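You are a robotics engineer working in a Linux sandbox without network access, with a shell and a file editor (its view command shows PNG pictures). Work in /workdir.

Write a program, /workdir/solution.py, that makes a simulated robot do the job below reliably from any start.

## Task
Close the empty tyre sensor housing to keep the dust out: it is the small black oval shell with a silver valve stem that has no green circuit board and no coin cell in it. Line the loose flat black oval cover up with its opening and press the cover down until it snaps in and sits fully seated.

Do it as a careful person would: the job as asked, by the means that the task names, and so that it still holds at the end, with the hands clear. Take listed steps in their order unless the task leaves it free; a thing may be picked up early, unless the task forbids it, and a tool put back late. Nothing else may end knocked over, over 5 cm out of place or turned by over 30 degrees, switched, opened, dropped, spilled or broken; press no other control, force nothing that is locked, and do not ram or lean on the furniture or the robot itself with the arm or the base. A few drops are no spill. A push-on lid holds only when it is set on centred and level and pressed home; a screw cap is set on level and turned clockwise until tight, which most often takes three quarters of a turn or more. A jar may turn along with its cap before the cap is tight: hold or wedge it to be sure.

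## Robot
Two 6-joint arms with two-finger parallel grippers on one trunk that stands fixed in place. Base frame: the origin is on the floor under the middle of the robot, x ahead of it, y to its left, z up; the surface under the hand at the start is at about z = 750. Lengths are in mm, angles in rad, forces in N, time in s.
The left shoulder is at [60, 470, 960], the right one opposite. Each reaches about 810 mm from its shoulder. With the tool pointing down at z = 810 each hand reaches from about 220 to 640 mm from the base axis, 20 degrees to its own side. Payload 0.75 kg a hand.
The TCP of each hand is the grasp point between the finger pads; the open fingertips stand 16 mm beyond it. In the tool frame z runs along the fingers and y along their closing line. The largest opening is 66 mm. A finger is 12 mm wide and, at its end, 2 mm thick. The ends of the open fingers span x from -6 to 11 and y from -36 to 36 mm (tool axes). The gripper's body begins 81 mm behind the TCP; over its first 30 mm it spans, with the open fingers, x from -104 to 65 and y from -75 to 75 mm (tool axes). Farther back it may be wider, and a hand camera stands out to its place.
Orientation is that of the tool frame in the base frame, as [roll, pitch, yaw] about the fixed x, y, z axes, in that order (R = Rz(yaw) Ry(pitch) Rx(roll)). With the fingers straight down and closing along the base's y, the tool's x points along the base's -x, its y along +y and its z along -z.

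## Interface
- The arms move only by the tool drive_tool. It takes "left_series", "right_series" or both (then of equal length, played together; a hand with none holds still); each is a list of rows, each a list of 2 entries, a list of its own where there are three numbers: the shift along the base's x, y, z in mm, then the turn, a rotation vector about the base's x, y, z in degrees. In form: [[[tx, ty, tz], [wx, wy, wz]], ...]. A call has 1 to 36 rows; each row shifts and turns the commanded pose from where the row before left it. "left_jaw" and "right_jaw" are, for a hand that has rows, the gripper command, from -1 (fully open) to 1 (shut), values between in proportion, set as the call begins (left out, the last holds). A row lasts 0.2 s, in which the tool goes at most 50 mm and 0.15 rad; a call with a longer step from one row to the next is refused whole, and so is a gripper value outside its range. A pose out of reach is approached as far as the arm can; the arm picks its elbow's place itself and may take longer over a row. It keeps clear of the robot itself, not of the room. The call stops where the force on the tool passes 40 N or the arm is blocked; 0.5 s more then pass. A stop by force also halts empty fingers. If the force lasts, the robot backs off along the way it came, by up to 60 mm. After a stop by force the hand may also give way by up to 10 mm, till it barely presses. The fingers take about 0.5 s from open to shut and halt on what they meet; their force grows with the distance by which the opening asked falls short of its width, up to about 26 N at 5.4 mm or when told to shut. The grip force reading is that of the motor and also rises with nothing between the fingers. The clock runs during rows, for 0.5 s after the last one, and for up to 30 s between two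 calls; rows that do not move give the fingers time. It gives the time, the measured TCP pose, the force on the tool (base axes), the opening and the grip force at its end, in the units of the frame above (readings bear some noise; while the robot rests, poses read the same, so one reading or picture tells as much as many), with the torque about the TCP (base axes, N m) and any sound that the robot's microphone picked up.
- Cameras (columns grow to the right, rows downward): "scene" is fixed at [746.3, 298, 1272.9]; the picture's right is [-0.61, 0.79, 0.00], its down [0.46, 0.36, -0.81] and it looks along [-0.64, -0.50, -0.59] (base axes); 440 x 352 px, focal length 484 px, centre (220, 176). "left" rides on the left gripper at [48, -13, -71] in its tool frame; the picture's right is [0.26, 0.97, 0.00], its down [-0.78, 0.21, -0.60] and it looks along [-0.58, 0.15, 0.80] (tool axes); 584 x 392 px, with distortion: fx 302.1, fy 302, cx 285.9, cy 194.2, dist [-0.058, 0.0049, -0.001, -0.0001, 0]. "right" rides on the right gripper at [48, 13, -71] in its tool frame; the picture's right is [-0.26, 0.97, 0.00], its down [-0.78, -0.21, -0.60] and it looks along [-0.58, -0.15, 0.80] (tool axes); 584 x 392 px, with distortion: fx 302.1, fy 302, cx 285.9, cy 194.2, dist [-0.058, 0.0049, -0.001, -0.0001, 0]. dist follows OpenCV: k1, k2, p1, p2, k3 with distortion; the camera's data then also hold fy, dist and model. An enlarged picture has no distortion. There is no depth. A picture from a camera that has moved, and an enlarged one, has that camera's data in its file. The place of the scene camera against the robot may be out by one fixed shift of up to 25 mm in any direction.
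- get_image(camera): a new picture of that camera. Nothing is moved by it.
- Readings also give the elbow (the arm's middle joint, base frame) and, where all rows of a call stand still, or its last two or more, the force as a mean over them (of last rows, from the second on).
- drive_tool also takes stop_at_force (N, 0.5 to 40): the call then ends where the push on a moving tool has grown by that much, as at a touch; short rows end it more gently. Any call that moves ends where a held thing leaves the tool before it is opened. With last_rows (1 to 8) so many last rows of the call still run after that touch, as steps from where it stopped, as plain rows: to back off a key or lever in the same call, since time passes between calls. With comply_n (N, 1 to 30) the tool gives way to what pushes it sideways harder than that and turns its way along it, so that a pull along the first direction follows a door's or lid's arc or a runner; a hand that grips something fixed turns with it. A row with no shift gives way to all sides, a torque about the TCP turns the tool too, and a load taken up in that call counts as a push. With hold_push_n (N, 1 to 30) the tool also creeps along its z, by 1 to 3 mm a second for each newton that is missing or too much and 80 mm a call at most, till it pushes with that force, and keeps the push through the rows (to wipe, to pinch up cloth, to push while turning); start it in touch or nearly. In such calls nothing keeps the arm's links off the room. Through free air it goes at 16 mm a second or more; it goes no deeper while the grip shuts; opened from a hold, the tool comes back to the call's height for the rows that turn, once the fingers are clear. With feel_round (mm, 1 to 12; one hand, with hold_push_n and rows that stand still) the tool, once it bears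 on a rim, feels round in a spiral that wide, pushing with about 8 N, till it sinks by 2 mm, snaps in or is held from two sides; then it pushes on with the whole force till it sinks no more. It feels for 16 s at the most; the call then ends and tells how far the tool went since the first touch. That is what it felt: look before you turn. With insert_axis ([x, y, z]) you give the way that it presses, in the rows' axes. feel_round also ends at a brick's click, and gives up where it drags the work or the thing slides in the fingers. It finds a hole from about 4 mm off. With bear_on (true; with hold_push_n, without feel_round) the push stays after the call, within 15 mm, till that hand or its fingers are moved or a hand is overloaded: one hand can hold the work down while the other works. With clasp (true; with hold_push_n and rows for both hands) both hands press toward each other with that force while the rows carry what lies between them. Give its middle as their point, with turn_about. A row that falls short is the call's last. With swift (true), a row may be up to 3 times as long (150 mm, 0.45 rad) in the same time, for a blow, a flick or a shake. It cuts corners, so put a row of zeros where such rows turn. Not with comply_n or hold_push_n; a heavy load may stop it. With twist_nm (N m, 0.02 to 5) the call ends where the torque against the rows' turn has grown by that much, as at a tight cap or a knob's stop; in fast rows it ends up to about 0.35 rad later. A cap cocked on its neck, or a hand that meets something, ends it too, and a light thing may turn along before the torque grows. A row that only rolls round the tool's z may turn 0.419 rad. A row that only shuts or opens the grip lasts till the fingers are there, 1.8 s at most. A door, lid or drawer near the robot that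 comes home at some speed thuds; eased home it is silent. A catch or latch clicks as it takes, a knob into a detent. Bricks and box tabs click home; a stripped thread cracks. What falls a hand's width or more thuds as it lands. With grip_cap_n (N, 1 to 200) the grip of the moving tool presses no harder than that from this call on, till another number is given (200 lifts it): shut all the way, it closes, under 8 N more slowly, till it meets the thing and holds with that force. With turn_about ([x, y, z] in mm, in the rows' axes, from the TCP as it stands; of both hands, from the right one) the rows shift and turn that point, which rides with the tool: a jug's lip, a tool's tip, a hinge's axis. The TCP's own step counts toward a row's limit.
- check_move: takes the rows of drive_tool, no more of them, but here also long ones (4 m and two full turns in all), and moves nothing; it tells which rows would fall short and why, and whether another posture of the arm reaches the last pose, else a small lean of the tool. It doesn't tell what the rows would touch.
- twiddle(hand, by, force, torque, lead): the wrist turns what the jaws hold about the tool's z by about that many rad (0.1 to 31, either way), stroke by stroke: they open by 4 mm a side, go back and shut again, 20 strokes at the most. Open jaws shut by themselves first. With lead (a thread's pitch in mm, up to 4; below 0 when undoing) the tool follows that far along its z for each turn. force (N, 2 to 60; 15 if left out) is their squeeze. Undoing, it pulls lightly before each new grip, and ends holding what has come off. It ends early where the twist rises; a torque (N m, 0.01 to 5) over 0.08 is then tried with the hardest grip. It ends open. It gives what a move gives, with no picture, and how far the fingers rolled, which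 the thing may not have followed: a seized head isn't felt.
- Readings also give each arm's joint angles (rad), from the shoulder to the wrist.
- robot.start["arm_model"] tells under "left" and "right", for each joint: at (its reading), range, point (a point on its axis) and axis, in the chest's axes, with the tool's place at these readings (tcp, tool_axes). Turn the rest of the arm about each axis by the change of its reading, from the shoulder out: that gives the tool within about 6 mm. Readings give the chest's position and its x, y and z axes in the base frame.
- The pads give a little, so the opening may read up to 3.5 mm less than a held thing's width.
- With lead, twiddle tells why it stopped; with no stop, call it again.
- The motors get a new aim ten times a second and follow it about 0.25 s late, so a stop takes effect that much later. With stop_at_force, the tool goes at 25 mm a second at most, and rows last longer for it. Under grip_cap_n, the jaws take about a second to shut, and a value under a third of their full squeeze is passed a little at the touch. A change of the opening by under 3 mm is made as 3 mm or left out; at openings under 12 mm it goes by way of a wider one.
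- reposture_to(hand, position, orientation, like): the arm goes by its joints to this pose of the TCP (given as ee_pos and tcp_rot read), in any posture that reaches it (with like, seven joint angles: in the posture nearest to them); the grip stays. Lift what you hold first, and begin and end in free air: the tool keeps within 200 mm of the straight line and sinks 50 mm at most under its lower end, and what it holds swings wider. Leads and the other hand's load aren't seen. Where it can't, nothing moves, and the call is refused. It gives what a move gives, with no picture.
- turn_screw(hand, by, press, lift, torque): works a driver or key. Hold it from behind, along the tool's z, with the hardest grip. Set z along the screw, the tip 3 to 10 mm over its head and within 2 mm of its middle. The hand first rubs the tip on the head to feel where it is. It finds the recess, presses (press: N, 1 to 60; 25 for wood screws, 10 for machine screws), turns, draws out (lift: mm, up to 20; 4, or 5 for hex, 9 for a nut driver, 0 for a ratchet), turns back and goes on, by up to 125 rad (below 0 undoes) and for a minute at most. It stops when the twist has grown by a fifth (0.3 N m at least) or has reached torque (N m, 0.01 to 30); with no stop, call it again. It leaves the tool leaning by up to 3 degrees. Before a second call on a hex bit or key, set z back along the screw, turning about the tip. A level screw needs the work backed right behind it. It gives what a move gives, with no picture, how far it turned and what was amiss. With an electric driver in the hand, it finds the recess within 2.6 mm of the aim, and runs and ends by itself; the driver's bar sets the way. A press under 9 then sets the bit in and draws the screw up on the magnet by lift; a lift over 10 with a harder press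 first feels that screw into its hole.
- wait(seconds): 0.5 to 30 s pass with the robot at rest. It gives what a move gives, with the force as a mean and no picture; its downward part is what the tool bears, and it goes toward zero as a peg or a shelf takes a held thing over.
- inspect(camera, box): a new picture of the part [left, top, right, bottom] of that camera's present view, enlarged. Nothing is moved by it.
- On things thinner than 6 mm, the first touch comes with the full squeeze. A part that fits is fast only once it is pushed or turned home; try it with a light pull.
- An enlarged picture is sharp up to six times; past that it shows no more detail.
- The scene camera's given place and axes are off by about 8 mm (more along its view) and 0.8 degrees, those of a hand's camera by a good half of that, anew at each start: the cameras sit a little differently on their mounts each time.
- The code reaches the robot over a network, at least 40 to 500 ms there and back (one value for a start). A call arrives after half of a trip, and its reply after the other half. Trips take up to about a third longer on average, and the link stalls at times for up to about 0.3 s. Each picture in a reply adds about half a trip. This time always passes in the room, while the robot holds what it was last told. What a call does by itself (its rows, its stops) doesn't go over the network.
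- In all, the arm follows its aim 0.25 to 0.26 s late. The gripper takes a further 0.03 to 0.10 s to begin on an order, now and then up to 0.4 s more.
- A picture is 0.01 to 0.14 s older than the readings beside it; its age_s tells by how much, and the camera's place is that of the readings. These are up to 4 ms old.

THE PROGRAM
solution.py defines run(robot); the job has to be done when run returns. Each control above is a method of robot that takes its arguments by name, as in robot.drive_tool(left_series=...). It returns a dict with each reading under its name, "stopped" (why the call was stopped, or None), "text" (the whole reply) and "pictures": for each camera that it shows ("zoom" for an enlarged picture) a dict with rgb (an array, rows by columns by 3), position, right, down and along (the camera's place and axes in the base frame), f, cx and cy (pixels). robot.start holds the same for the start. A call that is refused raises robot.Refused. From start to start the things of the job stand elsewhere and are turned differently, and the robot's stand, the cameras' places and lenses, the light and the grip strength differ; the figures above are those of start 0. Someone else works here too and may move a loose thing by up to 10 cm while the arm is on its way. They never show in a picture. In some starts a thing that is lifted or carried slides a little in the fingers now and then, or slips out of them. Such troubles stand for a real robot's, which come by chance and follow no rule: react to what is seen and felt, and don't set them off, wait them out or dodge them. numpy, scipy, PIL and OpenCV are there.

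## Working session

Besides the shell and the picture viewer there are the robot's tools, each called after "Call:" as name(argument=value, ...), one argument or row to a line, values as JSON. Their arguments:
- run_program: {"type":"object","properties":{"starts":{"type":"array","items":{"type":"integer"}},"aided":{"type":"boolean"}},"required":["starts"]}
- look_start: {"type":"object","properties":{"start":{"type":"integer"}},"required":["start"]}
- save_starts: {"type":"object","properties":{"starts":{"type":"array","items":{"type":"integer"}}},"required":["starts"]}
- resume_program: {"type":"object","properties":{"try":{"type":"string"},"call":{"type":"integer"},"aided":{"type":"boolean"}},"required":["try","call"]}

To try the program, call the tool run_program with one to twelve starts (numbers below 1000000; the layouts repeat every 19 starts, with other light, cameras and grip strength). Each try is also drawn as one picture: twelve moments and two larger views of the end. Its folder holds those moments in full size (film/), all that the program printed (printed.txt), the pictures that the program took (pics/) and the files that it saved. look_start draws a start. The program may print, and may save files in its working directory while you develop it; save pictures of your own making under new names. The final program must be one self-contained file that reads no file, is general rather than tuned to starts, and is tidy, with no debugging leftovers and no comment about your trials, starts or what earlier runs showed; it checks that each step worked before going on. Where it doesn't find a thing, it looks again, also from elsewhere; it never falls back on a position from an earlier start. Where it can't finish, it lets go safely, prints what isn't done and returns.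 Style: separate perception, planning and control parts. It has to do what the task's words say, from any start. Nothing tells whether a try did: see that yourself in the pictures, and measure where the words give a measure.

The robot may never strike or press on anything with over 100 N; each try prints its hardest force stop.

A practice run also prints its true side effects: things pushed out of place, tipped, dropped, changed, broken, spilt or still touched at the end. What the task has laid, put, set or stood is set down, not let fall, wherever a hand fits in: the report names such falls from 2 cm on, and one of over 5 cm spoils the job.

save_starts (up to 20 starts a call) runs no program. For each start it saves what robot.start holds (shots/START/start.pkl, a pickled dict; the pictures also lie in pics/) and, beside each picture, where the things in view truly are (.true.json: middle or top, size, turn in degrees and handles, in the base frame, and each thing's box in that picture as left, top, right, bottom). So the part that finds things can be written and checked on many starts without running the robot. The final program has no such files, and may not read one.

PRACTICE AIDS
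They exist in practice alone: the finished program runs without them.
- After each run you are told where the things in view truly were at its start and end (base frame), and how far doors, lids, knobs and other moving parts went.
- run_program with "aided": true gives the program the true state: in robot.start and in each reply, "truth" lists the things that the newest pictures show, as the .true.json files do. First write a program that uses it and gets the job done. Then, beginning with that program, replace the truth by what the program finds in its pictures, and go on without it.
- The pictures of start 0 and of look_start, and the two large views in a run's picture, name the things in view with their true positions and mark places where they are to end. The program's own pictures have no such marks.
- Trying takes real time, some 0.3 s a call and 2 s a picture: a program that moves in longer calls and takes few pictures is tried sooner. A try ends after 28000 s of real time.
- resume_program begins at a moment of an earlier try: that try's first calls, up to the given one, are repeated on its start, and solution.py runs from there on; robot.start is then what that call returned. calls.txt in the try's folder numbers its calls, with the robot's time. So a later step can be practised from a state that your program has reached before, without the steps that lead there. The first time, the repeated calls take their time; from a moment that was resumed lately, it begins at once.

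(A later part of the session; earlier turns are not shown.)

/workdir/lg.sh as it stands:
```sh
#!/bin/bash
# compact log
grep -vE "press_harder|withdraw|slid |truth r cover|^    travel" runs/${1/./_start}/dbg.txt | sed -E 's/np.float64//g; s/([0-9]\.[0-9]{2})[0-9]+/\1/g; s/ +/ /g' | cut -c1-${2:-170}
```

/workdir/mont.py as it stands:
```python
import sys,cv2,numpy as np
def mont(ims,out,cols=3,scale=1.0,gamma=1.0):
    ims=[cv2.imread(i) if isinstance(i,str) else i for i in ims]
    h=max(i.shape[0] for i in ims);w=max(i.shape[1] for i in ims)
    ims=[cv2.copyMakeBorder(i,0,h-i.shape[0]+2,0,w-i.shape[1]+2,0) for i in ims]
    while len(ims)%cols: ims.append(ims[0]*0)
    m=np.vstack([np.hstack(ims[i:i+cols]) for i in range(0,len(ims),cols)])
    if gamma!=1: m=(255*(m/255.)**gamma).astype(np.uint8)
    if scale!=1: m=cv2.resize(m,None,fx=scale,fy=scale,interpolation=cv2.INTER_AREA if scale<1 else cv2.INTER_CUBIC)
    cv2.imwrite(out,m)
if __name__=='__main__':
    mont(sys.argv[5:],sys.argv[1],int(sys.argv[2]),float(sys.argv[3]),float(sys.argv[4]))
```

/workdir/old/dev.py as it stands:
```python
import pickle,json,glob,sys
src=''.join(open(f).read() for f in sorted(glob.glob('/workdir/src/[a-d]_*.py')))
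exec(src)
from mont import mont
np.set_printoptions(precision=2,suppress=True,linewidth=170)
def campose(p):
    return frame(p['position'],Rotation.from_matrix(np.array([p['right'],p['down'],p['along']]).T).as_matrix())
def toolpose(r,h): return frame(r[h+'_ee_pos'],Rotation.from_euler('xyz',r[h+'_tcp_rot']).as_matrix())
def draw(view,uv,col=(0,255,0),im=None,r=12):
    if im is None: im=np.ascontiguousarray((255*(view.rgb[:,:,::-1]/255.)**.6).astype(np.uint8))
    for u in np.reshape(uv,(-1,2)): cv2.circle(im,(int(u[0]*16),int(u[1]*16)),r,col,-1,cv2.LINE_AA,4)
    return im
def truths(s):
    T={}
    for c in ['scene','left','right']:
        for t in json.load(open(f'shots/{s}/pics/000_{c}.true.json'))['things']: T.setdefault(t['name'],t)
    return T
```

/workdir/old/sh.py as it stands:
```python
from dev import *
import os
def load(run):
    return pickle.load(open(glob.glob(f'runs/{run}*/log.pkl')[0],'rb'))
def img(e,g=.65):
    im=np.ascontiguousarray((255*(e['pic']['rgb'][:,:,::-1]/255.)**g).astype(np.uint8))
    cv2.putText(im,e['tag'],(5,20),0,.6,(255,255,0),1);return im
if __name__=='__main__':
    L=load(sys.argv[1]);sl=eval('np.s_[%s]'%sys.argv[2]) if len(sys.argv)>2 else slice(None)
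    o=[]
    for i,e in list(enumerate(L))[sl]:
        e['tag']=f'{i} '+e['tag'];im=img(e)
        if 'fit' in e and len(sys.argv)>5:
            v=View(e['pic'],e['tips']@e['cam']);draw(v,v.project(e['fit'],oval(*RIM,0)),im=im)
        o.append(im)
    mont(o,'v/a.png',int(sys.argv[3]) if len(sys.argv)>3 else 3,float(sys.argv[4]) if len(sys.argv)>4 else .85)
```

```bash
cd /workdir && cat src/e_job.py; cat xlib.py x1.py x8.py
```

```text
# ---------------------------------------------------------------- the job

class Job:
    """The steps of the job; one hand works at a time while the other is parked."""

    LOOKOUTS = [(250, 110), (360, 120), (300, 20), (400, 220), (220, 220)]

    def __init__(self, robot):
        self.hands = [Hand(robot, "left"), Hand(robot, "right")]
        self.hand = self.hands[0]
        self.poses = {}
        self.rim = None
        self.drawn = np.zeros(3)
        self.closed = False

    # ---- moving between places

    def prepare(self):
        for hand in self.hands:
            hand.anchor()
            self.park(hand)
            hand.mount = locate_camera([hand.start_picture, hand.picture()], hand.mount, hand.opening)

    def park(self, hand):
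        self.go_high(hand, upright(250, np.copysign(380, hand.shoulder[1, 3]), 950, 180))

    def go_high(self, hand, tips):
        """Go to a pose well over the table with the empty hand wide open; its skew is unknown there."""
        hand.rise(TRANSIT_HEIGHT)
        hand.skew = frame()
        hand.travel(leaning(tips, hand.shoulder), FULL_OPENING)

    def use(self, hand):
        if hand is not self.hand:
            self.park(self.hand)
        self.hand = hand

    def closer(self):
        """The hand that is to close the housing."""
        return min(self.hands, key=lambda hand: closing_effort(self.poses[HOUSING], self.poses[COVER], hand.shoulder))

    # ---- looking

    def pose(self, part):
        """A part's last measured pose, end for end if need be so that it points the same way as the hand."""
        return aligned(self.poses[part], self.hand.tips[:3, 0])

    def scan(self, wanted):
        """Look for the wanted parts from where the hand is; gives those that are still missing."""
        hand, missing = self.hand, list(wanted)
        for guess in search_ovals(hand.view(hand.picture()), shift(440, 0, TABLE_HEIGHT + 6), (200, 360), range(0, 180, 12), 2.0, 5):
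            view = hand.close_up(30, guess)
            for part in missing:
                pose = LOCATE[part](view, guess @ shift(z=part.height - 6), 14)
                if pose is not None:
                    self.poses[part] = level(pose)
                    missing.remove(part)
                    break
            if not missing:
                break
        return missing

    def survey(self):
        """Find the empty housing and the loose cover, from as many lookouts as it takes."""
        missing = [HOUSING, COVER]
        for x, y in self.LOOKOUTS:
            for hand in sorted(self.hands, key=lambda hand: hand is not self.hand):
                self.use(hand)
                self.go_high(hand, upright(x, np.copysign(y, hand.shoulder[1, 3]), 980, 180))
                missing = self.scan(missing)
                if not missing:
                    return
        raise Setback(f"the {missing[0].name} was not found")

    def sight(self, part, reach):
        """Measure a part from where the hand is, and level the hand by it if it is sure to lie level."""
        hand = self.hand
        view = hand.past_cover(hand.close_up(reach + 5, self.poses[part]))
        pose = LOCATE[part](view, self.poses[part], reach)
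        if pose is None:
            raise Setback(f"the {part.name} is not where it was")
        if part is HOUSING and hand.held is None:
            self.rim = learn_rim(view, pose)
        if part is not RESTING_COVER:
            pose = hand.level_by(pose, 1.0 if part is HOUSING or reach > 20 else 0.5)
        self.poses[part] = pose

    def go_over(self, part):
        above = facing(self.poses[part], self.hand.shoulder) @ shift(45, 0, TRANSIT_HEIGHT - part.height)
        self.go_high(self.hand, above)

    def overlook(self, part):
        """Go over a part with the empty hand and measure it from there."""
        self.go_over(part)
        self.sight(part, 40)

    # ---- sliding things with the shut fingertips

    def come_down(self, part, spot, way=(0, 0, 0)):
        """Come down toward a spot in a part's frame, measuring the part on the way, and shut the fingers."""
        hand = self.hand
        for height, reach in ((60, 15), (35, 8)):
            hand.travel(shift(z=height) @ leaning(level(self.pose(part) @ shift(*spot[:2])), hand.shoulder, way), 40)
            self.sight(part, reach)
        hand.grip(0)
        return level(self.pose(part) @ shift(*spot))

    def bear_on(self, place, way=(0, 0, 0)):
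        """Set the shut fingertips lightly on a place, leaning so that they can go on by `way`."""
        hand = self.hand
        hand.settle(shift(z=13) @ leaning(place, hand.shoulder, way), 1.2, 2.5, 1.5)
        hand.land()

    def slide(self, part, place, way):
        """Slide a part over the table by friction under the fingertips, and see where it has got to."""
        hand = self.hand
        self.bear_on(place, way)
        hand.touch(way)
        self.poses[part] = shift(*way) @ self.poses[part]
        hand.withdraw()
        hand.grip(40)

    def draw_nearer(self, part, spot):
        """Draw a part within the hand's reach if it isn't; gives the way that it went."""
        self.overlook(part)
        if not way_in(self.poses[part], self.hand.shoulder).any():
            return np.zeros(3)
        place = self.come_down(part, spot)
        before = self.poses[part]
        self.slide(part, place, way_in(before, self.hand.shoulder))
        self.sight(part, 30)
        return (self.poses[part] - before)[:3, 3] * [1, 1, 0]

    # ---- handling the cover

    def pick_up(self):
        """Take the cover from the table by its long edges, near the end that faces the hand's camera."""
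        hand = self.hand
        for height, reach in ((45, 15), (20, 8)):
            hand.travel(self.pose(COVER) @ shift(GRIP_PLACE, 0, height), 39)
            self.sight(COVER, reach)
        for _ in range(3):
            hand.settle(self.pose(COVER) @ shift(GRIP_PLACE, 0, 8), 0.8, 2, 0.5)
            self.sight(COVER, 4)
            if span(hand.tips, self.pose(COVER) @ shift(GRIP_PLACE)) < 1.5:
                break
        hand.land()
        self.sight(COVER, 4)
        self.take(self.pose(COVER))

    def take_off(self):
        """Take the cover off the top of the housing, after feeling how high it lies."""
        hand = self.hand
        self.bear_on(self.come_down(RESTING_COVER, (0, 0, 0)))
        height = hand.tips[2, 3]
        hand.withdraw()
        hand.travel(level(self.pose(RESTING_COVER)) @ shift(GRIP_PLACE, 0, 20), 35)
        self.sight(RESTING_COVER, 6)
        cover = level(self.pose(RESTING_COVER))
        cover[2, 3] = height
        hand.settle(cover @ shift(GRIP_PLACE, 0, 6), 0.8, 2, 1)
        hand.settle(cover @ shift(GRIP_PLACE, 0, -1.7), 1.2, 0.4, 1)
        self.take(cover)

    def take(self, cover):
        """Shut the fingers on the cover, gently at first so that it doesn't tip up, and lift it."""
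        hand = self.hand
        for _ in range(3):
            hand.grip(0, 7)
            if hand.opening < COVER.outline[1] + 1:
                hand.grip(0)
                break
        if not hand.grips_cover():
            hand.grip(36, 7)
            raise Setback("the fingers missed the cover")
        hand.held = shift((inverse(hand.tips) @ cover)[0, 3], 0, 2)
        hand.withdraw()
        self.measure_hold()

    def measure_hold(self):
        """Find how the cover sits in the fingers."""
        hand = self.hand
        pose = hand.tips @ hand.held
        view = hand.close_up(10, pose)
        pose, share = fit_cover(view, pose, [3, 0.5, 1, 1.5, 5, 2], (5, 3, 1.5, 0.7, 0.5))
        if share < 0.75:
            raise Setback("the cover sits badly in the fingers")
        hand.held = inverse(hand.tips) @ pose

    def holds_fast(self, view):
        """Whether the cover still sits in the fingers as it did."""
        return not has_slid(view.without(self.poses[HOUSING], hull_of(HOUSING, 1), STEM), self.hand.tips @ self.hand.held)

    def carry(self, goal):
        """Take the held cover to carrying height over a pose."""
        hand = self.hand
        above = goal @ inverse(hand.held)
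        above[2, 3] = TABLE_HEIGHT + CARRY_HEIGHT
        for pose in carry_path(hand.tips, above):
            hand.travel(leaning(pose, hand.shoulder))

    def put_down(self, margin, hands):
        """Lay the held cover on a spot that these hands reach, `margin` clear of the housing's last known place."""
        hand = self.hand
        spot = facing(free_spot(self.poses[HOUSING], margin, [each.shoulder for each in hands], hand.tips), hand.shoulder)
        self.carry(spot)
        hand.travel(spot @ shift(z=14) @ inverse(hand.held))
        hand.land()
        self.poses[COVER] = level(hand.tips @ hand.held)
        hand.held = None
        hand.grip(40)
        hand.withdraw()

    def fetch(self):
        """Bring the cover within the hand's reach if need be, and pick it up."""
        self.draw_nearer(COVER, (0, 0, 0))
        self.pick_up()

    def clear_housing(self):
        """If the cover has come to lie on the housing or too near it for the fingers, get it away."""
        hand = self.hand
        self.go_over(HOUSING)
        view = hand.close_up(75, self.poses[HOUSING])
        cover = search_round_housing(view, self.poses[HOUSING])
        if cover is None:
            return
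        housing = locate_housing(view.without(cover, hull_of(COVER, 1)), self.poses[HOUSING], 30)
        housing = self.poses[HOUSING] if housing is None else housing
        if clearance(housing, cover) > 22:
            return
        self.poses[RESTING_COVER] = freer_end(housing, cover)
        hand.travel(leaning(level(self.poses[RESTING_COVER]) @ shift(GRIP_PLACE, 0, 85), hand.shoulder))
        self.sight(RESTING_COVER, 20)
        if overhang(housing, cover) < 0:
            self.take_off()
            self.put_down(35, [hand])
        else:
            way = way_clear(housing, cover, hand.shoulder)
            self.slide(RESTING_COVER, self.come_down(RESTING_COVER, (22, 0, 0), way), way)

    # ---- closing the housing

    def hover(self, ahead, gap):
        """The pose of the fingertips with the held cover `gap` over the rim and `ahead` of the opening."""
        return leaning(hovering(self.pose(HOUSING) @ shift(-ahead), self.hand.held, gap), self.hand.shoulder)

    def watch(self):
        """Follow the housing's rim past the held cover's end; tells whether the cover still sits as it did."""
        hand = self.hand
        view = hand.close_up(8, self.poses[HOUSING], hand.tips @ hand.held)
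        if not self.holds_fast(view):
            return False
        housing = follow_rim(hand.past_cover(view), self.rim, self.poses[HOUSING], 4)
        if housing is not None:
            self.poses[HOUSING] = housing
        return True

    def lined_up(self):
        hand = self.hand
        along, across = misalignment(hand.tips @ hand.held, self.pose(HOUSING))
        return along < 0.8 and across < 0.6 and abs(hand.tips[2, 3] - self.hover(0, RELEASE_GAP)[2, 3]) < 2.5

    def descend(self):
        """From over the housing, line the cover up just over the opening; tells whether it stayed put in the fingers."""
        hand = self.hand
        for ahead, gap in ((12, 17), (2, 12)):
            hand.travel(self.hover(ahead, gap))
            if not self.watch():
                return False
        hand.relax()
        for count in range(1, 81):
            hand.nudge(self.hover(0.3, RELEASE_GAP))
            if self.lined_up() or count % 8 == 0:
                if not self.watch():
                    return False
                if self.lined_up():
                    return True
        raise Setback("the cover would not line up")

    def line_up(self):
        """Carry the held cover to the housing and line it up."""
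        hand = self.hand
        self.carry(facing(self.poses[HOUSING], hand.shoulder) @ shift(-35))
        self.sight(HOUSING, 30)
        for _ in range(4):
            hand.travel(self.hover(28, 22))
            if not self.holds_fast(hand.close_up(10, hand.tips @ hand.held)):
                self.measure_hold()
                hand.travel(self.hover(28, 22))
            self.sight(HOUSING, 10)
            if self.descend():
                return
            hand.travel(self.hover(0, 22))
        raise Setback("the cover keeps sliding in the fingers")

    def set_on(self):
        """Let the cover go, and check that it lies in line with the opening."""
        hand, housing = self.hand, self.pose(HOUSING)
        hand.held = None
        hand.grip(34)
        view = hand.close_up(7, housing)
        cover, share = fit_cover(view, housing @ shift(z=COVER.height), [2, 2, 0.1, 0.2, 0.2, 3], (3, 1.5, 0.7, 0.5))
        along, across = misalignment(cover, housing)
        note('   INSPECT',to_vector(inverse(housing)@cover),share,looks_plain(view,cover))
        if share < 0.3 or along > 1.8 or across > 1.5 or not looks_plain(view, cover):
            raise Setback("the cover lies askew on the housing")

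    def press(self):
        """Press on the cover's middle with the shut fingers, harder by steps, until it snaps in."""
        hand, middle = self.hand, self.pose(HOUSING) @ shift(z=COVER.height)
        hand.travel(shift(z=14) @ hand.tips)
        hand.travel(leaning(middle @ shift(z=20), hand.shoulder), 0)
        hand.heard = ""
        self.bear_on(middle)
        added = 0
        while added < 24 and not self.closed:
            hand.press_harder(3)
            added += 3
            self.closed = "snap" in hand.heard
        hand.press_harder(3)
        self.closed = "snap" in hand.heard
        hand.press_harder(-added - 3)
        hand.withdraw()
        if not self.closed:
            raise Setback("the cover did not snap in")

    def close_housing(self):
        if len(self.poses) > 1:
            self.use(self.closer())
            self.clear_housing()
        self.survey()
        closer = self.closer()
        if way_in(self.poses[HOUSING], closer.shoulder).any():
            self.use(closer)
            self.drawn += self.draw_nearer(HOUSING, (0, 0, -8))
        if clearance(self.poses[HOUSING], self.poses[COVER]) < 10:
            raise Setback("the cover lies too near the housing")
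        if overreach(self.poses[COVER], closer.shoulder) > 12:
            self.use(min(self.hands, key=lambda hand: overreach(self.poses[COVER], hand.shoulder)))
            self.fetch()
            self.put_down(35, self.hands)
        self.use(closer)
        self.drawn += self.draw_nearer(HOUSING, (0, 0, -8))
        self.fetch()
        self.line_up()
        self.set_on()
        self.press()

    def put_back(self):
        """Slide the closed housing back to where it was drawn from."""
        way, self.drawn = -self.drawn, np.zeros(3)
        if np.linalg.norm(way) > 20:
            self.slide(HOUSING, self.pose(HOUSING) @ shift(z=COVER.height), way)

    def recover(self):
        """Get the hand clear after a setback. A cover that is still held goes where no moved housing can be."""
        hand = self.hand
        hand.withdraw()
        if hand.held is not None and hand.opening > 20:
            self.put_down(135, [hand])
        hand.held = None

import pickle,time,inspect as _i,traceback
np.set_printoptions(precision=2,suppress=True,linewidth=190)
LOG=[]
DBG=open('dbg.txt','w')
def note(*a): print(*a,file=DBG,flush=True)
def where(): return '<'.join(f.function for f in _i.stack(0)[2:9] if f.function not in('close_up','run','w','sight','f','<module>','_run_code','_run_module_code','_run_module_as_main','run_path','close_housing','main'))[:40]
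_view=Hand.view
def _logged_view(self,picture):
    v=_view(self,picture)
    ok,jpg=cv2.imencode('.png',picture['rgb'])
    LOG.append(dict(tag=where(),pic=dict(picture,rgb=jpg),tips=self.tips,tool=self.tool,cam=self.mount,opening=self.opening,side=self.side,held=self.held,truth=getattr(self.robot,'truth',None),fits=[],call=getattr(self.robot,'calls',0),skew=self.skew,poses={p.name:q for p,q in JOB[0].poses.items()} if JOB else {}))
    v.entry=LOG[-1];v.index=len(LOG)-1
    return v
Hand.view=_logged_view
JOB=[]
_init=Job.__init__
def init(self,robot): _init(self,robot);JOB.append(self)
Job.__init__=init
def said(view,name,pose,q):
    if hasattr(view,'entry'):
        e=view.entry;e['fits'].append((name,pose))
        note(f"[{view.index}] c{e['call']} {e['side'][0]} {e['tag'][:18]} {name[:4]} {q} rel",to_vector(inverse(e['tips'])@pose),'abs',pose[:3,3].round(1),round(heading(pose),1),to_vector(inverse(level(pose))@pose)[3:5].round(1))
_fit=fit_cover
def fit_cover(view,*a,**k):
    pose,share=_fit(view,*a,**k)
    if _i.stack(0)[1].function not in('locate_cover','best_resting_fit','has_slid','<listcomp>'): said(view,'cover',pose,f'{share:.2f}')
    view.shares=getattr(view,'shares',[])+[round(float(share),2)]
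    return pose,share
_lc=locate_cover
def locate_cover(view,*a,**k):
    pose=_lc(view,*a,**k)
    if pose is None: note(f'[{view.index}] no cover',view.shares)
    else: said(view,'cover',pose,max(view.shares))
    return pose
LOCATE[COVER]=locate_cover
_br=best_resting_fit
def best_resting_fit(view,*a,**k):
    pose=_br(view,*a,**k)
    if pose is None: note(f'[{view.index}] no resting cover',view.shares)
    else: said(view,'cover',pose,view.shares)
    return pose
_hs=has_slid
def has_slid(view,pose):
    r=_hs(view,pose)
    if r or view.shares[-2]<.85: note(f'[{view.index}] slid',r,view.shares)
    return r
_match=match_housing
def match_housing(view,*a,**k):
    pose,m,v=_match(view,*a,**k);said(view,'housing',pose,f'{m.sum()}/{v.sum()}');return pose,m,v
def spy(cls,name,after):
    f=getattr(cls,name)
    def w(self,*a,**k):
        t0=self.tips if hasattr(self,'tips') else None
        r=f(self,*a,**k);note('   ',name,*after(self,t0,r,a,k));return r
    setattr(cls,name,w)
_fr=follow_rim
def follow_rim(view,rim,guess,reach):
    p=_fr(view,rim,guess,reach);s=view.scores.copy();m=s.max();r,c=np.unravel_index(s.argmax(),s.shape);s[max(r-5,0):r+6,max(c-5,0):c+6]=0
    if p is not None: said(view,'housing',p,f'ncc {m:.2f}/{s.max():.2f} d {to_vector(inverse(guess)@p)[:2]}')
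    else: note(f'[{view.index}] rim lost {m:.2f}/{s.max():.2f}')
    return p
spy(Arm,'press_harder',lambda s,t,r,a,k:(a[0],'moved',difference(s.tips,t),'z',round(s.tips[2,3],2),s.reply.get(s.side+'_wrist_force')))
spy(Arm,'touch',lambda s,t,r,a,k:('moved',difference(s.tips,t),'z',round(s.tips[2,3],2),s.reply.get(s.side+'_mean force')))
spy(Arm,'grip',lambda s,t,r,a,k:(a[0],'->',s.opening,difference(s.tips,t)[:3]))
spy(Arm,'withdraw',lambda s,t,r,a,k:(round(s.tips[2,3]),difference(s.tips,t)))
spy(Arm,'travel',lambda s,t,r,a,k:(s.side[0],a[0][:3,3].round(),round(heading(a[0])),'err',difference(s.tips,a[0]).round(1)))
spy(Arm,'settle',lambda s,t,r,a,k:(s.robot.calls,difference(a[0],s.tips)))
_sinit=Setback.__init__
def sinit(self,*a): _sinit(self,*a);note('SETBACK',*a)
Setback.__init__=sinit
class Proxy:
    def __init__(s,r): s.r=r;s.start=r.start;s.Refused=r.Refused;s.truth=None;s.calls=0;s.last={}
    def __getattr__(s,n):
        def f(**k):
            a=getattr(s.r,n)(**k);s.calls+=1
            if a.get('truth'):
                s.truth=[t for t in a['truth'] if t['name'] in('sensor cover','empty sensor housing')]
                for t in s.truth:
                    d=(t['centre'],t['yaw'],t.get('tilt'),t['foot_top_z'])
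                    o=s.last.get(t['name'])
                    if not o or (n in('inspect','get_image') and o!=d) or (t['name'][0]=='e' and o!=d): s.last[t['name']]=d;note('      truth',t['name'][-7:],*d)
            ex=[l for l in a['text'].split('\n') if l.startswith(('heard','stopped'))]
            if ex or a['stopped']: note('   call',s.calls,n,ex,a['stopped'])
            return a
        return f
def dump(): pickle.dump(LOG,open('log.pkl','wb'))
STEPS=[]
_pj=Arm.push_joints
def push_joints(self,change,*a,**k):
    q0=self.joints.copy();t0=self.tips;_pj(self,change,*a,**k)
    STEPS.append(dict(side=self.side,q0=q0,change=change.copy(),qc=self.linkage.joints_for(self.command,self.joints),q=self.joints.copy(),who=_i.stack(0)[1].function,call=self.robot.calls,move=difference(self.tips,t0),z=self.tips[2,3]))
Arm.push_joints=push_joints
def dump(): pickle.dump(LOG,open('log.pkl','wb'));pickle.dump(STEPS,open('steps.pkl','wb'))
def run(robot):
  robot=Proxy(robot)
  try:
    j=Job(robot);j.prepare()
    for k in range(5):
      try:
        if k: j.recover()
        if not j.closed: j.close_housing()
        j.put_back();break
      except Setback as e: print(str(e)[:70])
    j.park(j.hand);print('closed',j.closed)
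  except Exception as e: print(traceback.format_exc())
  finally: dump()
# drop scenarios: offset of the cover from the opening (x along the hand, y toward the stem, yaw, gap)
DROPS={0:(-12,0,0,16),1:(-35,0,0,28),3:(-3,2,6,10),4:(-25,-12,30,28),8:(0,-26,5,28),9:(-20,22,10,28),5:(-48,0,0,28),6:(8,-5,60,28),10:(-27,0,0,22),14:(10,-36,0,28),16:(-5,30,70,28),18:(25,4,-10,28)}
PLACES={0:(390,-135),1:(283,-98),3:(376,-116),4:(381,-95),8:(342,-159),9:(376,-121),5:(326,21),6:(364,-33),10:(334,29),14:(423,-121),16:(370,-152),18:(397,-160)}
_lu=Job.line_up
def line_up(self):
    global DROP
    if DROP is None: return _lu(self)
    x,y,a,g=DROP;DROP=None;hand=self.hand
    self.carry(facing(self.poses[HOUSING], hand.shoulder) @ shift(-35));self.sight(HOUSING,30)
    H=self.pose(HOUSING);s=-np.sign(H[:3,0]@self.poses[HOUSING][:3,0])
    hand.travel(hovering(H@upright(x,y*s,0,a),hand.held,28));hand.travel(hovering(H@upright(x,y*s,0,a),hand.held,g))
    hand.held=None;hand.grip(38);raise Setback('DROPPED')
Job.line_up=line_up
def run(robot):
  global DROP
  c=[t for t in robot.start['truth'] if t['name']=='empty sensor housing'][0]['centre']
  k=min(PLACES,key=lambda k:np.hypot(*np.subtract(PLACES[k],c[:2])));DROP=DROPS[k];note('DROP',k,DROP)
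  robot=Proxy(robot)
  try:
    j=Job(robot);j.prepare()
    for k in range(4):
      try:
        if k: j.recover()
        if not j.closed: j.close_housing()
        j.put_back();break
      except Setback as e: print(str(e)[:70])
    j.park(j.hand);print('closed',j.closed)
  except Exception as e: print(traceback.format_exc())
  finally: dump()
```

```bash
cd /workdir && cat dev.py sh.py; ./lg.sh 044.18 150 | head -150
```

```text
import pickle,json,glob,sys
src=''.join(open(f).read() for f in sorted(glob.glob('/workdir/src/[a-z]_*.py')))
exec(src)
from mont import mont
np.set_printoptions(precision=2,suppress=True,linewidth=190)
def toolpose(r,h): return frame(r[h+'_ee_pos'],Rotation.from_euler('xyz',r[h+'_tcp_rot']).as_matrix())
def bgr(rgb,g=.65): return np.ascontiguousarray((255*(np.nan_to_num(rgb)[:,:,::-1]/255.)**g).astype(np.uint8))
def draw(view,uv,col=(0,255,0),im=None,r=12):
    if im is None: im=bgr(view.rgb)
    for u in np.reshape(uv,(-1,2)): cv2.circle(im,(int(u[0]*16),int(u[1]*16)),r,col,-1,cv2.LINE_AA,4)
    return im
def truths(s):
    T={}
    for c in ['scene','left','right']:
        for t in json.load(open(f'shots/{s}/pics/000_{c}.true.json'))['things']: T.setdefault(t['name'],t)
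    return T
def load(run):
    L=pickle.load(open(f'/workdir/runs/{run.replace(".","_start")}/log.pkl','rb'))
    for e in L: e['pic']['rgb']=cv2.imdecode(e['pic']['rgb'],1)
    return L
def view_of(e):
    v=View(e['pic'],e['tips']@e['cam'])
    return v.without(e['tips'],*finger_bodies(e['opening']))
def label(im,t): cv2.putText(im,t,(5,20),0,.6,(255,255,0),1);return im
from dev import *
L=load(sys.argv[1]);sl=eval('np.r_[%s]'%sys.argv[2]) if len(sys.argv)>2 and sys.argv[2]!=':' else range(len(L))
o=[]
for i in sl:
    if i>=len(L): break
    e=L[i];im=label(bgr(e['pic']['rgb']),f"{i} {e['side'][0]} {e['tag']}");v=view_of(e)
    for part,pose in e.get('fits',[]):
        if part=='cover': draw(v,v.project(pose,outline_points(COVER.outline,50)[0]),im=im,r=16)
        else: draw(v,v.project(pose,SPECKS),im=im,r=14,col=(255,255,0))
    o.append(im)
mont(o,'v/a.png',int(sys.argv[3]) if len(sys.argv)>3 else 4,float(sys.argv[4]) if len(sys.argv)>4 else .7)
DROP 18 (25, 4, -10, 28)
 truth housing [397.0, -160.0, 763.0] -141.0 0 [750.0, 776.0]
[1] c9 l scan<survey hous 7/87 rel [-132.3 20.31 -216.89 -2.64 -3.87 -78.97] abs [382.9 92. 760.6] 101.0 [ 0.6 -4.4]
[1] c9 l scan<survey cove 1.0 rel [-140.01 19.63 -227.36 1.39 1.76 -90.81] abs [390.5 92.7 750.1] 89.2 [-0. 1.9]
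[2] c10 l scan<survey hous 50/87 rel [-124.25 264.6 -215.45 1.83 1.44 -141.3 ] abs [ 374.9 -152.3 761.7] 38.7 [-0.4 1.8]
[3] c12 l overlook<draw_near cove 1.0 rel [ -41.06 -7. -101.63 -0.81 0.78 0.79] abs [397.7 97.9 753.5] 90.1 [-0.7 0.5]
[4] c14 l pick_up<fetch cove 1.0 rel [-15.79 -2.37 -43.47 0.33 -0.14 0.4 ] abs [397.8 100. 753.3] 90.3 [ 0.4 -0.2]
[5] c16 l pick_up<fetch cove 1.0 rel [-18.51 -1.31 -19.9 0.38 0.07 0.12] abs [398.8 100.2 753.4] 90.4 [0.1 0.2]
 settle 18 [ 0.23 -0.18 -1.5 -0.2 -0.17 0.12]
[6] c19 l pick_up<fetch cove 1.0 rel [-18.39 -0.24 -9.81 -0.19 0.36 0.04] abs [398.8 100.6 753. ] 90.3 [-0. 0.2]
 touch moved [ 0.41 -0.1 -10. -0. 0. -0.11] z 750.06 [1.09, -1.83, 8.61]
[7] c22 l pick_up<fetch cove 0.99 rel [-18.13 -0.28 2.63 -0.3 0.44 0.17] abs [399.5 100.4 752.6] 90.4 [-0.1 0.3]
 grip 0 -> 29.4 [-4.77 0.06 -0.08]
 grip 0 -> 29.4 [0. 0. 0.]
 grip 0 -> 29.4 [0. 0. 0.]
 grip 36 -> 36.2 [ 0. -0.1 0.2]
SETBACK the fingers missed the cover
[8] no resting cover [0.47, 0.2, 0.0, 0.44]
[10] c39 r scan<survey hous 68/87 rel [-128.65 26.58 -223.46 -0.47 -2.98 -143.36] abs [ 378.6 -136.3 757.3] 36.7 [ 1.7 -1.2]
[11] c40 r scan<survey cove 0.98 rel [-150.36 -216.6 -221.92 -2.74 -0.62 -86.96] abs [399.9 106.9 758. ] 93.2 [-1.7 -1.9]
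[12] c43 l overlook<draw_near cove 1.0 rel [ -55.23 8.29 -113.48 0.7 1.51 1.43] abs [394.5 94.9 751.5] 95.2 [0.4 1.8]
[13] c45 l pick_up<fetch cove 1.0 rel [-16.65 -1.22 -41.92 -1.06 -1.03 0.04] abs [394.8 100.5 752.2] 95.2 [-0.9 -1.2]
[14] c47 l pick_up<fetch cove 0.99 rel [-20.55 -0.87 -19.37 -0.75 -0.22 0.26] abs [395.3 99.1 752.5] 95.5 [-0.5 -0.4]
 settle 54 [ 0.21 -0.03 0.29 0.62 0.34 -0.09]
[15] c55 l pick_up<fetch cove 1.0 rel [-18.13 -0.33 -7.64 -0.04 -0.91 -0.05] abs [395.4 99.4 752.8] 95.5 [-0.3 -0.3]
 touch moved [-1.11 1.4 -6.46 0.37 0.38 -0.01] z 750.28 [-4.44, 5.01, 8.55]
[16] c58 l pick_up<fetch cove 0.99 rel [-20.13 -1.94 2.35 -0.36 -0.34 -0.05] abs [395.5 99.4 752.8] 95.5 [-0. 0.]
 grip 0 -> 28.4 [-4.06 -0.92 -0.47]
 grip 0 -> 27.5 [ 0.1 -0.2 0. ]
[17] c65 l measure_hold<take< cove 0.96 rel [-21.61 -1.91 2.84 0.81 -0.25 6.7 ] abs [391.4 97. 793.6] 101.8 [ 1.5 -0.5]
 touch moved [ 0.41 -0.3 -16. -0. 0. -0.11] z 750.1 [-0.48, 0.85, 7.44]
 grip 40 -> 40.2 [ 1.32 -0.25 0.59]
[18] c79 r overlook<draw_near hous 75/87 rel [-48.48 3.66 -89.95 3.73 2.09 179.44] abs [ 384.6 -139. 760.8] 36.1 [ 1.4 -2. ]
[19] c82 r overlook<draw_near cove 1.0 rel [ -55.47 0.15 -104.51 5.49 -0.78 177.29] abs [337.2 17.4 754.2] 87.0 [-0.3 -3.4]
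[20] c84 r pick_up<fetch cove 0.97 rel [-19.61 -0.14 -43.4 -0.15 0.14 179.19] abs [335. 11.6 751.8] 86.6 [0.2 0.2]
[21] c86 r pick_up<fetch cove 0.99 rel [ -17.62 1.31 -19.38 0.34 -0.23 -179.79] abs [335.2 11.7 752.3] 86.5 [-0.1 0.3]
 settle 88 [ 0.32 0.18 -1.66 0.05 -0.01 0.15]
[22] c89 r pick_up<fetch cove 0.99 rel [ -18.54 0.32 -9.33 0.16 0.26 -179.88] abs [335.3 11.6 752.7] 86.5 [-0.2 0.2]
 touch moved [-0.09 0.2 -7.8 0. 0.01 0.11] z 750.93 [-1.58, -2.85, 8.04]
[23] c92 r pick_up<fetch cove 1.0 rel [-18.3 0.27 1.71 -0.22 -0.43 179.95] abs [335.2 11.3 752.6] 86.5 [-0.2 0.1]
 grip 0 -> 27.8 [-3.55 0.55 -0.09]
 grip 0 -> 27.0 [0.09 0.62 0.3 ]
[24] c99 r measure_hold<take< cove 1.00 rel [-18.95 0.98 1.74 -0.56 0.17 -2.5 ] abs [333.4 14.4 792.6] -95.6 [-0.9 0.5]
[25] c102 r line_up hous 59/63 rel [ 15.04 -3.14 -33.3 0.39 -0. 177.19] abs [ 383. -141.3 759.6] 36.0 [-0.4 -0.2]
 grip 38 -> 38.1 [-0.48 0.07 0.3 ]
SETBACK DROPPED
[26] c111 r clear_housing cove [0.75, 0.17, 0.4, 0.44] rel [-24.82 0.42 -97.07 16.25 2.03 173.52] abs [ 365.9 -153.4 762. ] 30.3 [ 1.7 -10.5]
[26] c111 r clear_housing hous 18/28 rel [ -48.64 -0.64 -97.2 -2.36 -2.94 -179.96] abs [ 384.5 -138.5 761.8] 36.1 [ 1.7 -1.4]
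[27] c113 r clear_housing cove [0.76, 0.75] rel [-17.36 0.61 -83.66 -2.96 11.94 0.7 ] abs [ 364.8 -154.1 763.6] -149.5 [-3.1 11.8]
[28] c115 r come_down<take_off cove [0.74, 0.74] rel [ 0.17 0.04 -62.24 2.62 13.65 -0.52] abs [ 364.7 -154.9 761. ] -149.6 [ 2.8 13.8]
[29] c117 r come_down<take_off cove [0.76, 0.76] rel [ 0.9 0.96 -36.06 2.14 12.96 -0.18] abs [ 364.7 -155.9 761. ] -149.5 [ 2.1 12.8]
 grip 0 -> 0.0 [-1.01 -0.59 -1.5 ]
 settle 121 [-1.04 -0.03 -2.23 -0.07 0.16 0.06]
 touch moved [ 0.47 1.15 -7.23 0.19 -0.22 0.12] z 765.95 [1.47, 1.47, 7.51]
[30] c127 r take_off<clear_hou cove [0.69, 0.69] rel [-18.64 1.02 -16.82 5.27 9.41 -0.65] abs [ 364.3 -156.5 762.8] -149.7 [5.3 9.1]
 settle 132 [-0.1 -0.41 -1.11 -0.44 0.34 0.3 ]
 settle 140 [-0.81 -0.68 -0.01 -0.36 0.32 0.13]
 truth housing [398.0, -159.0, 763.0] -143.0 0 [750.0, 776.0]
 grip 0 -> 0.0 [-0.91 -0.98 -0.58]
 grip 0 -> 0.0 [-0.1 -0.1 0. ]
 truth housing [398.0, -159.0, 763.0] -145.0 0 [750.0, 776.0]
 grip 36 -> 35.9 [-0.09 -0.01 -0.1 ]
SETBACK the fingers missed the cover
[31] c151 r clear_housing cove [0.6, 0.24, 0.4, 0.51] rel [-24.67 -8.59 -90. 4.29 7.17 -24.09] abs [ 360.6 -146.2 768.8] -168.3 [2.8 7.7]
[31] c151 r clear_housing hous 22/30 rel [-50.8 -0.5 -96.86 2.42 1.41 176.29] abs [ 386.5 -137.5 761.8] 32.0 [ 0.9 -1.4]
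[32] c153 r clear_housing cove [0.64, 0.64] rel [-14.64 -1.81 -73.75 -16.39 7.91 3.86] abs [ 356.1 -145.2 780. ] -165.5 [-16.2 8.3]
[33] c155 r come_down<take_off cove [0.7, 0.7] rel [ 0.44 1.1 -62.25 -15.49 5.61 0.46] abs [ 356.6 -145.7 777.8] -165.8 [-15.6 5.8]
[34] c157 r come_down<take_off cove [0.75, 0.72] rel [ -1.16 1.12 -44.59 -7.99 5.88 -0.01] abs [ 358.1 -146.3 769. ] -166.2 [-8. 5.9]
 grip 0 -> 0.0 [-0.68 -0.9 -1.97]
 settle 161 [ 0.54 0.38 -1.8 -0.01 -0.12 0.09]
 touch moved [ 0.43 0.72 -17.01 0.08 -0.1 0. ] z 763.99 [3.02, 3.19, 5.38]
[35] c167 r take_off<clear_hou cove [0.76, 0.75] rel [-18.24 1.63 -22.5 -3.6 4.06 -0.43] abs [ 358.1 -148.4 766.3] -166.6 [-3.5 3.9]
 settle 175 [-0.12 0.67 0.24 -0.44 0.48 -0.03]
 settle 187 [ 0.95 0.01 0.22 -0.27 0.23 -0.03]
 grip 0 -> 27.8 [0.21 0.04 0.2 ]
 grip 0 -> 27.0 [0.13 0.11 0.19]
[36] c194 r measure_hold<take< cove 0.98 rel [-19.89 0.51 1.84 -0.83 0.57 -1.75] abs [ 359.6 -149. 793.7] -168.0 [-0.8 1.1]
 touch moved [ 0.88 1.17 -9.42 0.24 -0.28 0. ] z 751.47 [-0.2, -0.55, 7.56]
 grip 40 -> 40.0 [ 0.44 0.35 -0.52]
[38] c207 r scan<survey hous 6/87 rel [ -84.29 -56.12 -236.47 6.95 5.86 -94.41] abs [335.9 -50.4 747.2] 85.6 [0.1 7.2]
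[38] c207 r scan<survey cove 1.0 rel [ -81.76 -45.13 -228.88 -0.88 1.22 -89.97] abs [333.4 -61.5 754.6] 90.2 [-1.6 -0.7]
[39] c208 r scan<survey hous 73/87 rel [-129.1 27.65 -224.01 0.01 -1.68 -147.73] abs [ 381. -134.2 758.6] 32.5 [ 1.8 -1.1]
[40] c210 r overlook<draw_near hous 71/87 rel [-47.72 4.97 -97.06 2.78 2.45 179.55] abs [ 386.3 -136.8 761.1] 32.0 [ 1.5 -1.9]
[41] c212 r overlook<draw_near cove 1.0 rel [ -43.51 3.28 -105.63 -3.11 2.78 -179.4 ] abs [336.7 -63. 755.1] 90.8 [-1.7 -1.9]
[42] c214 r pick_up<fetch cove 0.99 rel [-17.84 1.32 -42.39 0.9 -1.07 179.75] abs [334.3 -69. 754. ] 90.6 [-0.3 -0.1]
[43] c216 r pick_up<fetch cove 0.98 rel [-16.33 0.24 -21.14 -0.97 0.81 179.41] abs [334.8 -69.5 754.5] 90.4 [0.3 0.2]
 settle 221 [-0.61 -0.51 -0.22 -0.26 0.4 0.04]
[44] c222 r pick_up<fetch cove 0.96 rel [-17.68 -0.19 -8.59 -0.46 2. 179.91] abs [335.4 -69.7 754.2] 90.3 [0.9 0. ]
 touch moved [-0.23 -0.33 -7.69 -0.12 0.11 0. ] z 751.45 [-0.77, -2.11, 8.03]
[45] c225 r pick_up<fetch cove 0.96 rel [-18.91 0.48 2.1 0.28 2.37 179.89] abs [335.6 -69.8 753.5] 90.3 [ 0.7 -0.2]
 grip 0 -> 27.8 [-2.34 0.28 -0.3 ]
 grip 0 -> 27.0 [ 0.02 0.32 -0.01]
[46] c232 r measure_hold<take< cove 0.98 rel [-18.81 0.34 3.37 0.07 -0.84 -1.83] abs [333.9 -67.6 795.9] -91.2 [ 1.2 -0.5]
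[47] c235 r line_up<line_up hous 60/63 rel [ 15.69 -1.62 -31.47 -0.83 0.6 178.25] abs [ 384.4 -139. 759.6] 31.9 [ 0.6 -0.2]
[49] c238 r measure_hold<line_ cove 0.61 rel [-18.2 1.28 -0.05 2.28 -7.68 -4.34] abs [ 408.2 -126.9 780.7] -150.6 [ 2.7 -6.8]
SETBACK the cover sits badly in the fingers
 call 240 drive_tool ['heard: thud'] None
```

```bash
cd /workdir && for s in 1 4 5 8; do echo "=== $s"; ./lg.sh 044.$s 150 | sed -n '/DROPPED/,$p' | head -30; done
```

```text
=== 1
SETBACK DROPPED
[17] c81 r clear_housing cove [0.71, 0.78, 0.64, 0.71] rel [ 19.99 -64.97 -103.83 39.46 -5.83 81.15] abs [ 210.4 -128.8 755.1] -50.2 [ 24.9 -26.6]
[17] c81 r clear_housing hous 58/87 rel [ -40.45 0.58 -102.35 0.08 -2.13 -0.64] abs [ 299.2 -121.8 756.6] -128.8 [-0.1 -2. ]
[19] c84 r scan<survey hous 10/87 rel [ -46.83 -2.85 -233.21 -0.59 0.53 72.5 ] abs [ 299. -108.3 748.4] -107.5 [0.1 0.9]
[19] no cover [0.74, 0.72]
[20] c85 r scan<survey hous 57/87 rel [ -45.37 14.79 -225.38 1.31 -1.78 51.31] abs [ 297.5 -126. 756.2] -128.7 [ 0.6 -1.9]
[21] c86 r scan<survey cove 0.87 rel [ -67.54 -13.8 -223.85 24.17 12.89 -125.21] abs [319.6 -97.4 757.9] 52.7 [-0.8 21.9]
SETBACK the cover lies too near the housing
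[22] no resting cover [0.67, 0.92, 0.8, 0.75]
[24] c93 r scan<survey hous 10/87 rel [ -53.1 3.14 -229.51 2.16 1.14 -126.12] abs [ 302.5 -112.5 750.5] 53.7 [0.1 1.8]
[24] no cover [0.72, 0.69]
[25] c94 r scan<survey hous 56/87 rel [ -48.09 16.85 -223.23 1.55 -1.46 51.5 ] abs [ 297.4 -126.2 756.7] -128.6 [ 0.6 -1.8]
[26] no cover [0.64, 0.38]
[27] no cover [0.16]
[28] no cover [0.0, 0.0]
[30] c101 l scan<survey cove 0.98 rel [ -65.35 206.47 -221.79 20.1 10.25 -127.84] abs [316.6 -97.9 764.1] 50.6 [-1.3 18.1]
SETBACK the cover lies too near the housing
[31] no resting cover [0.72, 0.56, 0.9, 0.67]
[33] c110 r scan<survey hous 12/87 rel [ -50.83 -1.98 -206.94 -1.43 -3.37 -121.81] abs [ 300.6 -109.5 775.7] 58.2 [ 1.7 -2.4]
[33] no cover [0.76, 0.74]
[34] c111 r scan<survey hous 58/87 rel [ -47.42 14.51 -226.32 1.17 -1.31 51.35] abs [ 297.2 -126.1 756.4] -128.6 [ 0.6 -1.6]
[35] no cover [0.13]
[36] c113 r scan<survey cove 0.85 rel [ -69.59 -13.92 -225.08 23.68 13.02 -125.28] abs [319.4 -97.6 757.6] 52.7 [-1.1 21.8]
SETBACK the cover lies too near the housing
=== 4
SETBACK DROPPED
[17] c76 r clear_housing cove [0.76, 0.24, 0.8, 0.47] rel [ -76.02 -12.31 -106.9 22.15 22.71 -148.06] abs [358.1 -59.9 753.1] 99.1 [-12.4 19.8]
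[17] c76 r clear_housing hous 46/70 rel [-41.18 3.85 -99.84 -1.65 2.72 179.61] abs [362.7 -98.1 760.2] 71.8 [1.8 1.1]
[18] c78 r clear_housing cove [0.78, 0.29] rel [-22.68 12.03 -78.79 -10.22 16.86 3.16] abs [348.2 -64.9 762.7] 100.6 [-10.2 16.9]
[19] c80 r come_down<clear_ho cove [0.81, 0.81] rel [-22.16 -0.06 -54.46 -10.94 14.19 1.22] abs [349.5 -65.8 763.9] 100.1 [-10.9 14. ]
[20] c82 r come_down<clear_ho cove [0.76, 0.77] rel [-24.16 -0.38 -37.29 7.91 16.37 -0.57] abs [351. -67.9 757. ] 100.8 [ 7.9 16.3]
 grip 0 -> 0.0 [-0.79 -0.75 -1.92]
 settle 89 [-0.23 0.07 -0.71 -0.28 0.56 0.16]
 truth housing [381.0, -96.0, 763.0] -102.0 0 [750.0, 776.0]
 touch moved [ 0.55 0.94 -1.59 0.15 -0.2 0.11] z 760.52 [-0.72, -1.96, 8.29]
 truth housing [381.0, -95.0, 763.0] -103.0 0 [750.0, 776.0]
 touch moved [-11.5 52.49 -7.87 -0.77 0.09 -0.29] z 752.65 [-8.85, -21.42, 7.19]
 grip 40 -> 40.0 [0.1 0. 0.3]
[22] c100 r scan<survey hous 56/87 rel [-106.55 -0.15 -224.94 2.71 -0.51 -108.94] abs [ 356.3 -108.9 757.6] 71.1 [1.8 1.3]
[23] c101 r scan<survey cove 0.99 rel [ -99.31 -37.59 -227.42 2.12 17.03 -77.82] abs [349.1 -71.5 755.3] 100.6 [-8.6 13. ]
SETBACK the cover lies too near the housing
[24] no resting cover [0.8, 0.71, 0.23, 0.46]
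[26] c108 r scan<survey hous 55/87 rel [-105.12 2.39 -225.08 2.89 -0.58 -108.8 ] abs [ 355.2 -109.3 757.4] 71.2 [2. 1.3]
[27] c109 r scan<survey cove 1.0 rel [ -97.02 -34.7 -227.31 3.26 17.66 -78.23] abs [347.1 -72.2 755.5] 100.1 [-8.3 14. ]
SETBACK the cover lies too near the housing
[28] no resting cover [0.8, 0.81, 0.2, 0.17]
[30] c116 r scan<survey hous 10/87 rel [ -94.78 -29.9 -209.82 8.69 -1.29 115.32] abs [344.4 -81.8 770.9] -64.8 [ 3. -6.9]
[30] c116 r scan<survey cove 0.99 rel [ -98.85 -39.55 -225.61 2.04 16.47 -77.74] abs [348.5 -72.2 755.1] 100.7 [-8.4 13. ]
[31] c117 r scan<survey hous 58/87 rel [-106.08 -1.99 -223.21 2.49 -1. -108.82] abs [ 355.7 -109.7 757.6] 71.1 [1.8 1.3]
SETBACK the cover lies too near the housing
=== 5
SETBACK DROPPED
[11] no resting cover [0.84, 0.33, 0.76, 0.62]
[13] c49 l scan<survey hous 64/78 rel [ -80.96 103.91 -226.68 -1.06 0.22 20.43] abs [331.7 2.6 759.3] -159.7 [-0.1 0.5]
[14] no cover [0.73, 0.37]
[15] no cover [0.0, 0.0]
[16] no cover [0.65, 0.63]
[18] no cover [0.62, 0.57]
[19] no cover [0.5, 0.53]
[20] no cover [0.0, 0.0]
[21] no cover [0.0, 0.0]
[22] no cover [0.17, 0.0]
[24] c63 r scan<survey cove 0.86 rel [ -11.85 -156.62 -208.69 23.26 -4.04 -158.55] abs [370.4 37.3 768.8] 20.7 [ 5.7 16. ]
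SETBACK the cover lies too near the housing
[25] no resting cover [0.85, 0.66, 0.33, 0.45]
[27] c71 l scan<survey hous 64/72 rel [ -81.32 106.26 -218.92 -0.34 0.59 20.04] abs [331.3 2.5 759.5] -159.6 [-0.2 0.5]
[28] no cover [0.85, 0.38]
[29] no cover [0.0, 0.0]
[31] no cover [0.57, 0.41]
[32] no cover [0.49, 0.55]
[33] no cover [0.0, 0.0]
[34] no cover [0.0, 0.0]
[35] no cover [0.16, 0.0]
[37] c84 r scan<survey cove 0.89 rel [ -12.17 -156.84 -209.36 23.29 -3.83 -158.48] abs [370.2 37.4 768.2] 20.7 [ 5.5 16.2]
SETBACK the cover lies too near the housing
[38] no resting cover [0.83, 0.79, 0.41, 0.64]
[40] c92 l scan<survey hous 64/73 rel [ -79.69 108.36 -219.07 -0.14 0.39 20.22] abs [331.4 3. 759.4] -159.6 [-0.1 0.5]
[41] no cover [0.77, 0.36]
[42] no cover [0.0, 0.0]
[43] no cover [0.17, 0.17]
[45] no cover [0.56, 0.44]
=== 8
SETBACK DROPPED
[22] c85 r clear_housing cove [0.78, 0.27, 0.4, 0.28] rel [ -45.23 32.25 -107.22 -1.01 26.17 162.51] abs [ 389.7 -177. 753.4] 45.9 [17.6 2.6]
[22] c85 r clear_housing hous 66/74 rel [ -39.86 6.33 -101.14 3.55 0.04 -0.07] abs [ 364.4 -169.2 759.2] -119.1 [3.9 0.4]
[23] c87 r clear_housing cove [0.61, 0.6] rel [-21.72 5.78 -84.84 11.98 7.16 -3.09] abs [ 383.8 -175.9 754.6] 44.0 [11.9 7.4]
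SETBACK the right arm fell short
[24] c94 r clear_housing cove [0.88, 0.23, 0.32, 0.42] rel [ -46.37 35.22 -107.65 -1.24 26.05 162.23] abs [ 389.9 -177. 754.2] 45.8 [17.7 2.7]
[24] c94 r clear_housing hous 65/73 rel [ -41.28 9.3 -102.26 3.61 -0.08 -0.26] abs [ 364.7 -169. 759.5] -119.0 [3.8 0.4]
[25] c96 r clear_housing cove [0.6, 0.61] rel [-20.09 4.87 -84.41 11.15 7.8 -3.14] abs [ 383.4 -175.9 754.1] 43.9 [11.2 8.2]
[26] c98 r come_down<clear_ho cove [0.61, 0.62] rel [-21.02 3.33 -74.4 13.05 7.34 -2.67] abs [ 383.5 -175.3 755.9] 44.0 [13.5 7.6]
[27] c100 r come_down<clear_ho cove [0.56, 0.56] rel [-17.39 6.03 -45.34 16.91 3.69 -1.91] abs [ 382.7 -173.7 758.6] 44.9 [17.2 4.4]
 grip 0 -> 0.0 [-0.71 -0.61 -1.31]
 settle 109 [ 0.48 0.45 -0.91 -2.34 0.65 -1.05]
 touch moved [ -0.29 -0.41 -13.3 0. -0. -0.11] z 756.61 [1.55, 2.36, 6.59]
 truth housing [341.0, -159.0, 763.0] 60.0 0 [750.0, 776.0]
 touch moved [ 50.48 -15.86 -7.47 -0.26 0.75 0.13] z 749.14 [-18.85, -10.99, 8.75]
 grip 40 -> 40.0 [0. 0. 0.9]
[29] c123 r scan<survey hous 13/87 rel [-142.09 61.76 -226.91 1.81 -2.26 -128.96] abs [ 389.3 -178.7 750.7] 49.9 [2. 0.6]
[29] c123 r scan<survey cove 0.95 rel [-150.92 65.22 -210.07 11.48 -18.71 -130.26] abs [ 398. -182.3 767.6] 47.7 [17.1 2.2]
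[30] c124 r scan<survey hous 74/87 rel [-125.84 54.19 -210.22 2.71 3.09 60.61] abs [ 373.2 -170.8 767.3] -120.4 [3.9 1.1]
SETBACK the cover lies too near the housing
[31] c128 r clear_housing cove [0.78, 0.36, 0.33, 0.15] rel [ -35.88 15.62 -100.37 -11.22 20.43 165.48] abs [ 385.5 -183.7 770. ] 47.0 [12.6 8.5]
[31] c128 r clear_housing hous 60/73 rel [ -37.06 -9.11 -111.75 3.12 -0.19 1.91] abs [ 365.1 -170. 758.4] -119.1 [3.7 0.3]
[32] c130 r clear_housing cove [0.62, 0.62] rel [ -12.01 3.24 -101.29 10.55 5.55 0.8 ] abs [ 386.7 -178.1 754.5] 48.2 [10.7 5.7]
[33] c132 r come_down<clear_ho cove [0.47, 0.45] rel [-20.92 2.6 -57.86 23.1 1.97 3.65] abs [ 385.8 -176.6 756.3] 52.3 [23. 0.8]
[34] c134 r come_down<clear_ho cove [0.5, 0.5] rel [-21.53 2.97 -32.37 19.78 1.23 -0.27] abs [ 384.2 -175.5 756.2] 52.1 [19.8 1.4]
 grip 0 -> 0.0 [-0.35 -0.2 -0.71]
 settle 141 [-0.55 -0.72 -1.28 0.02 0.03 0.29]
 touch moved [ 0.77 0.84 -10.97 0.15 -0.28 0.06] z 756.25 [2.25, 1.4, 7.55]
 touch moved [ 49.02 -14.71 -7.09 -0.43 0.93 0.23] z 749.16 [-20.36, -12.27, 8.1]
 grip 40 -> 40.0 [ 0.23 0.1 -0.09]
```

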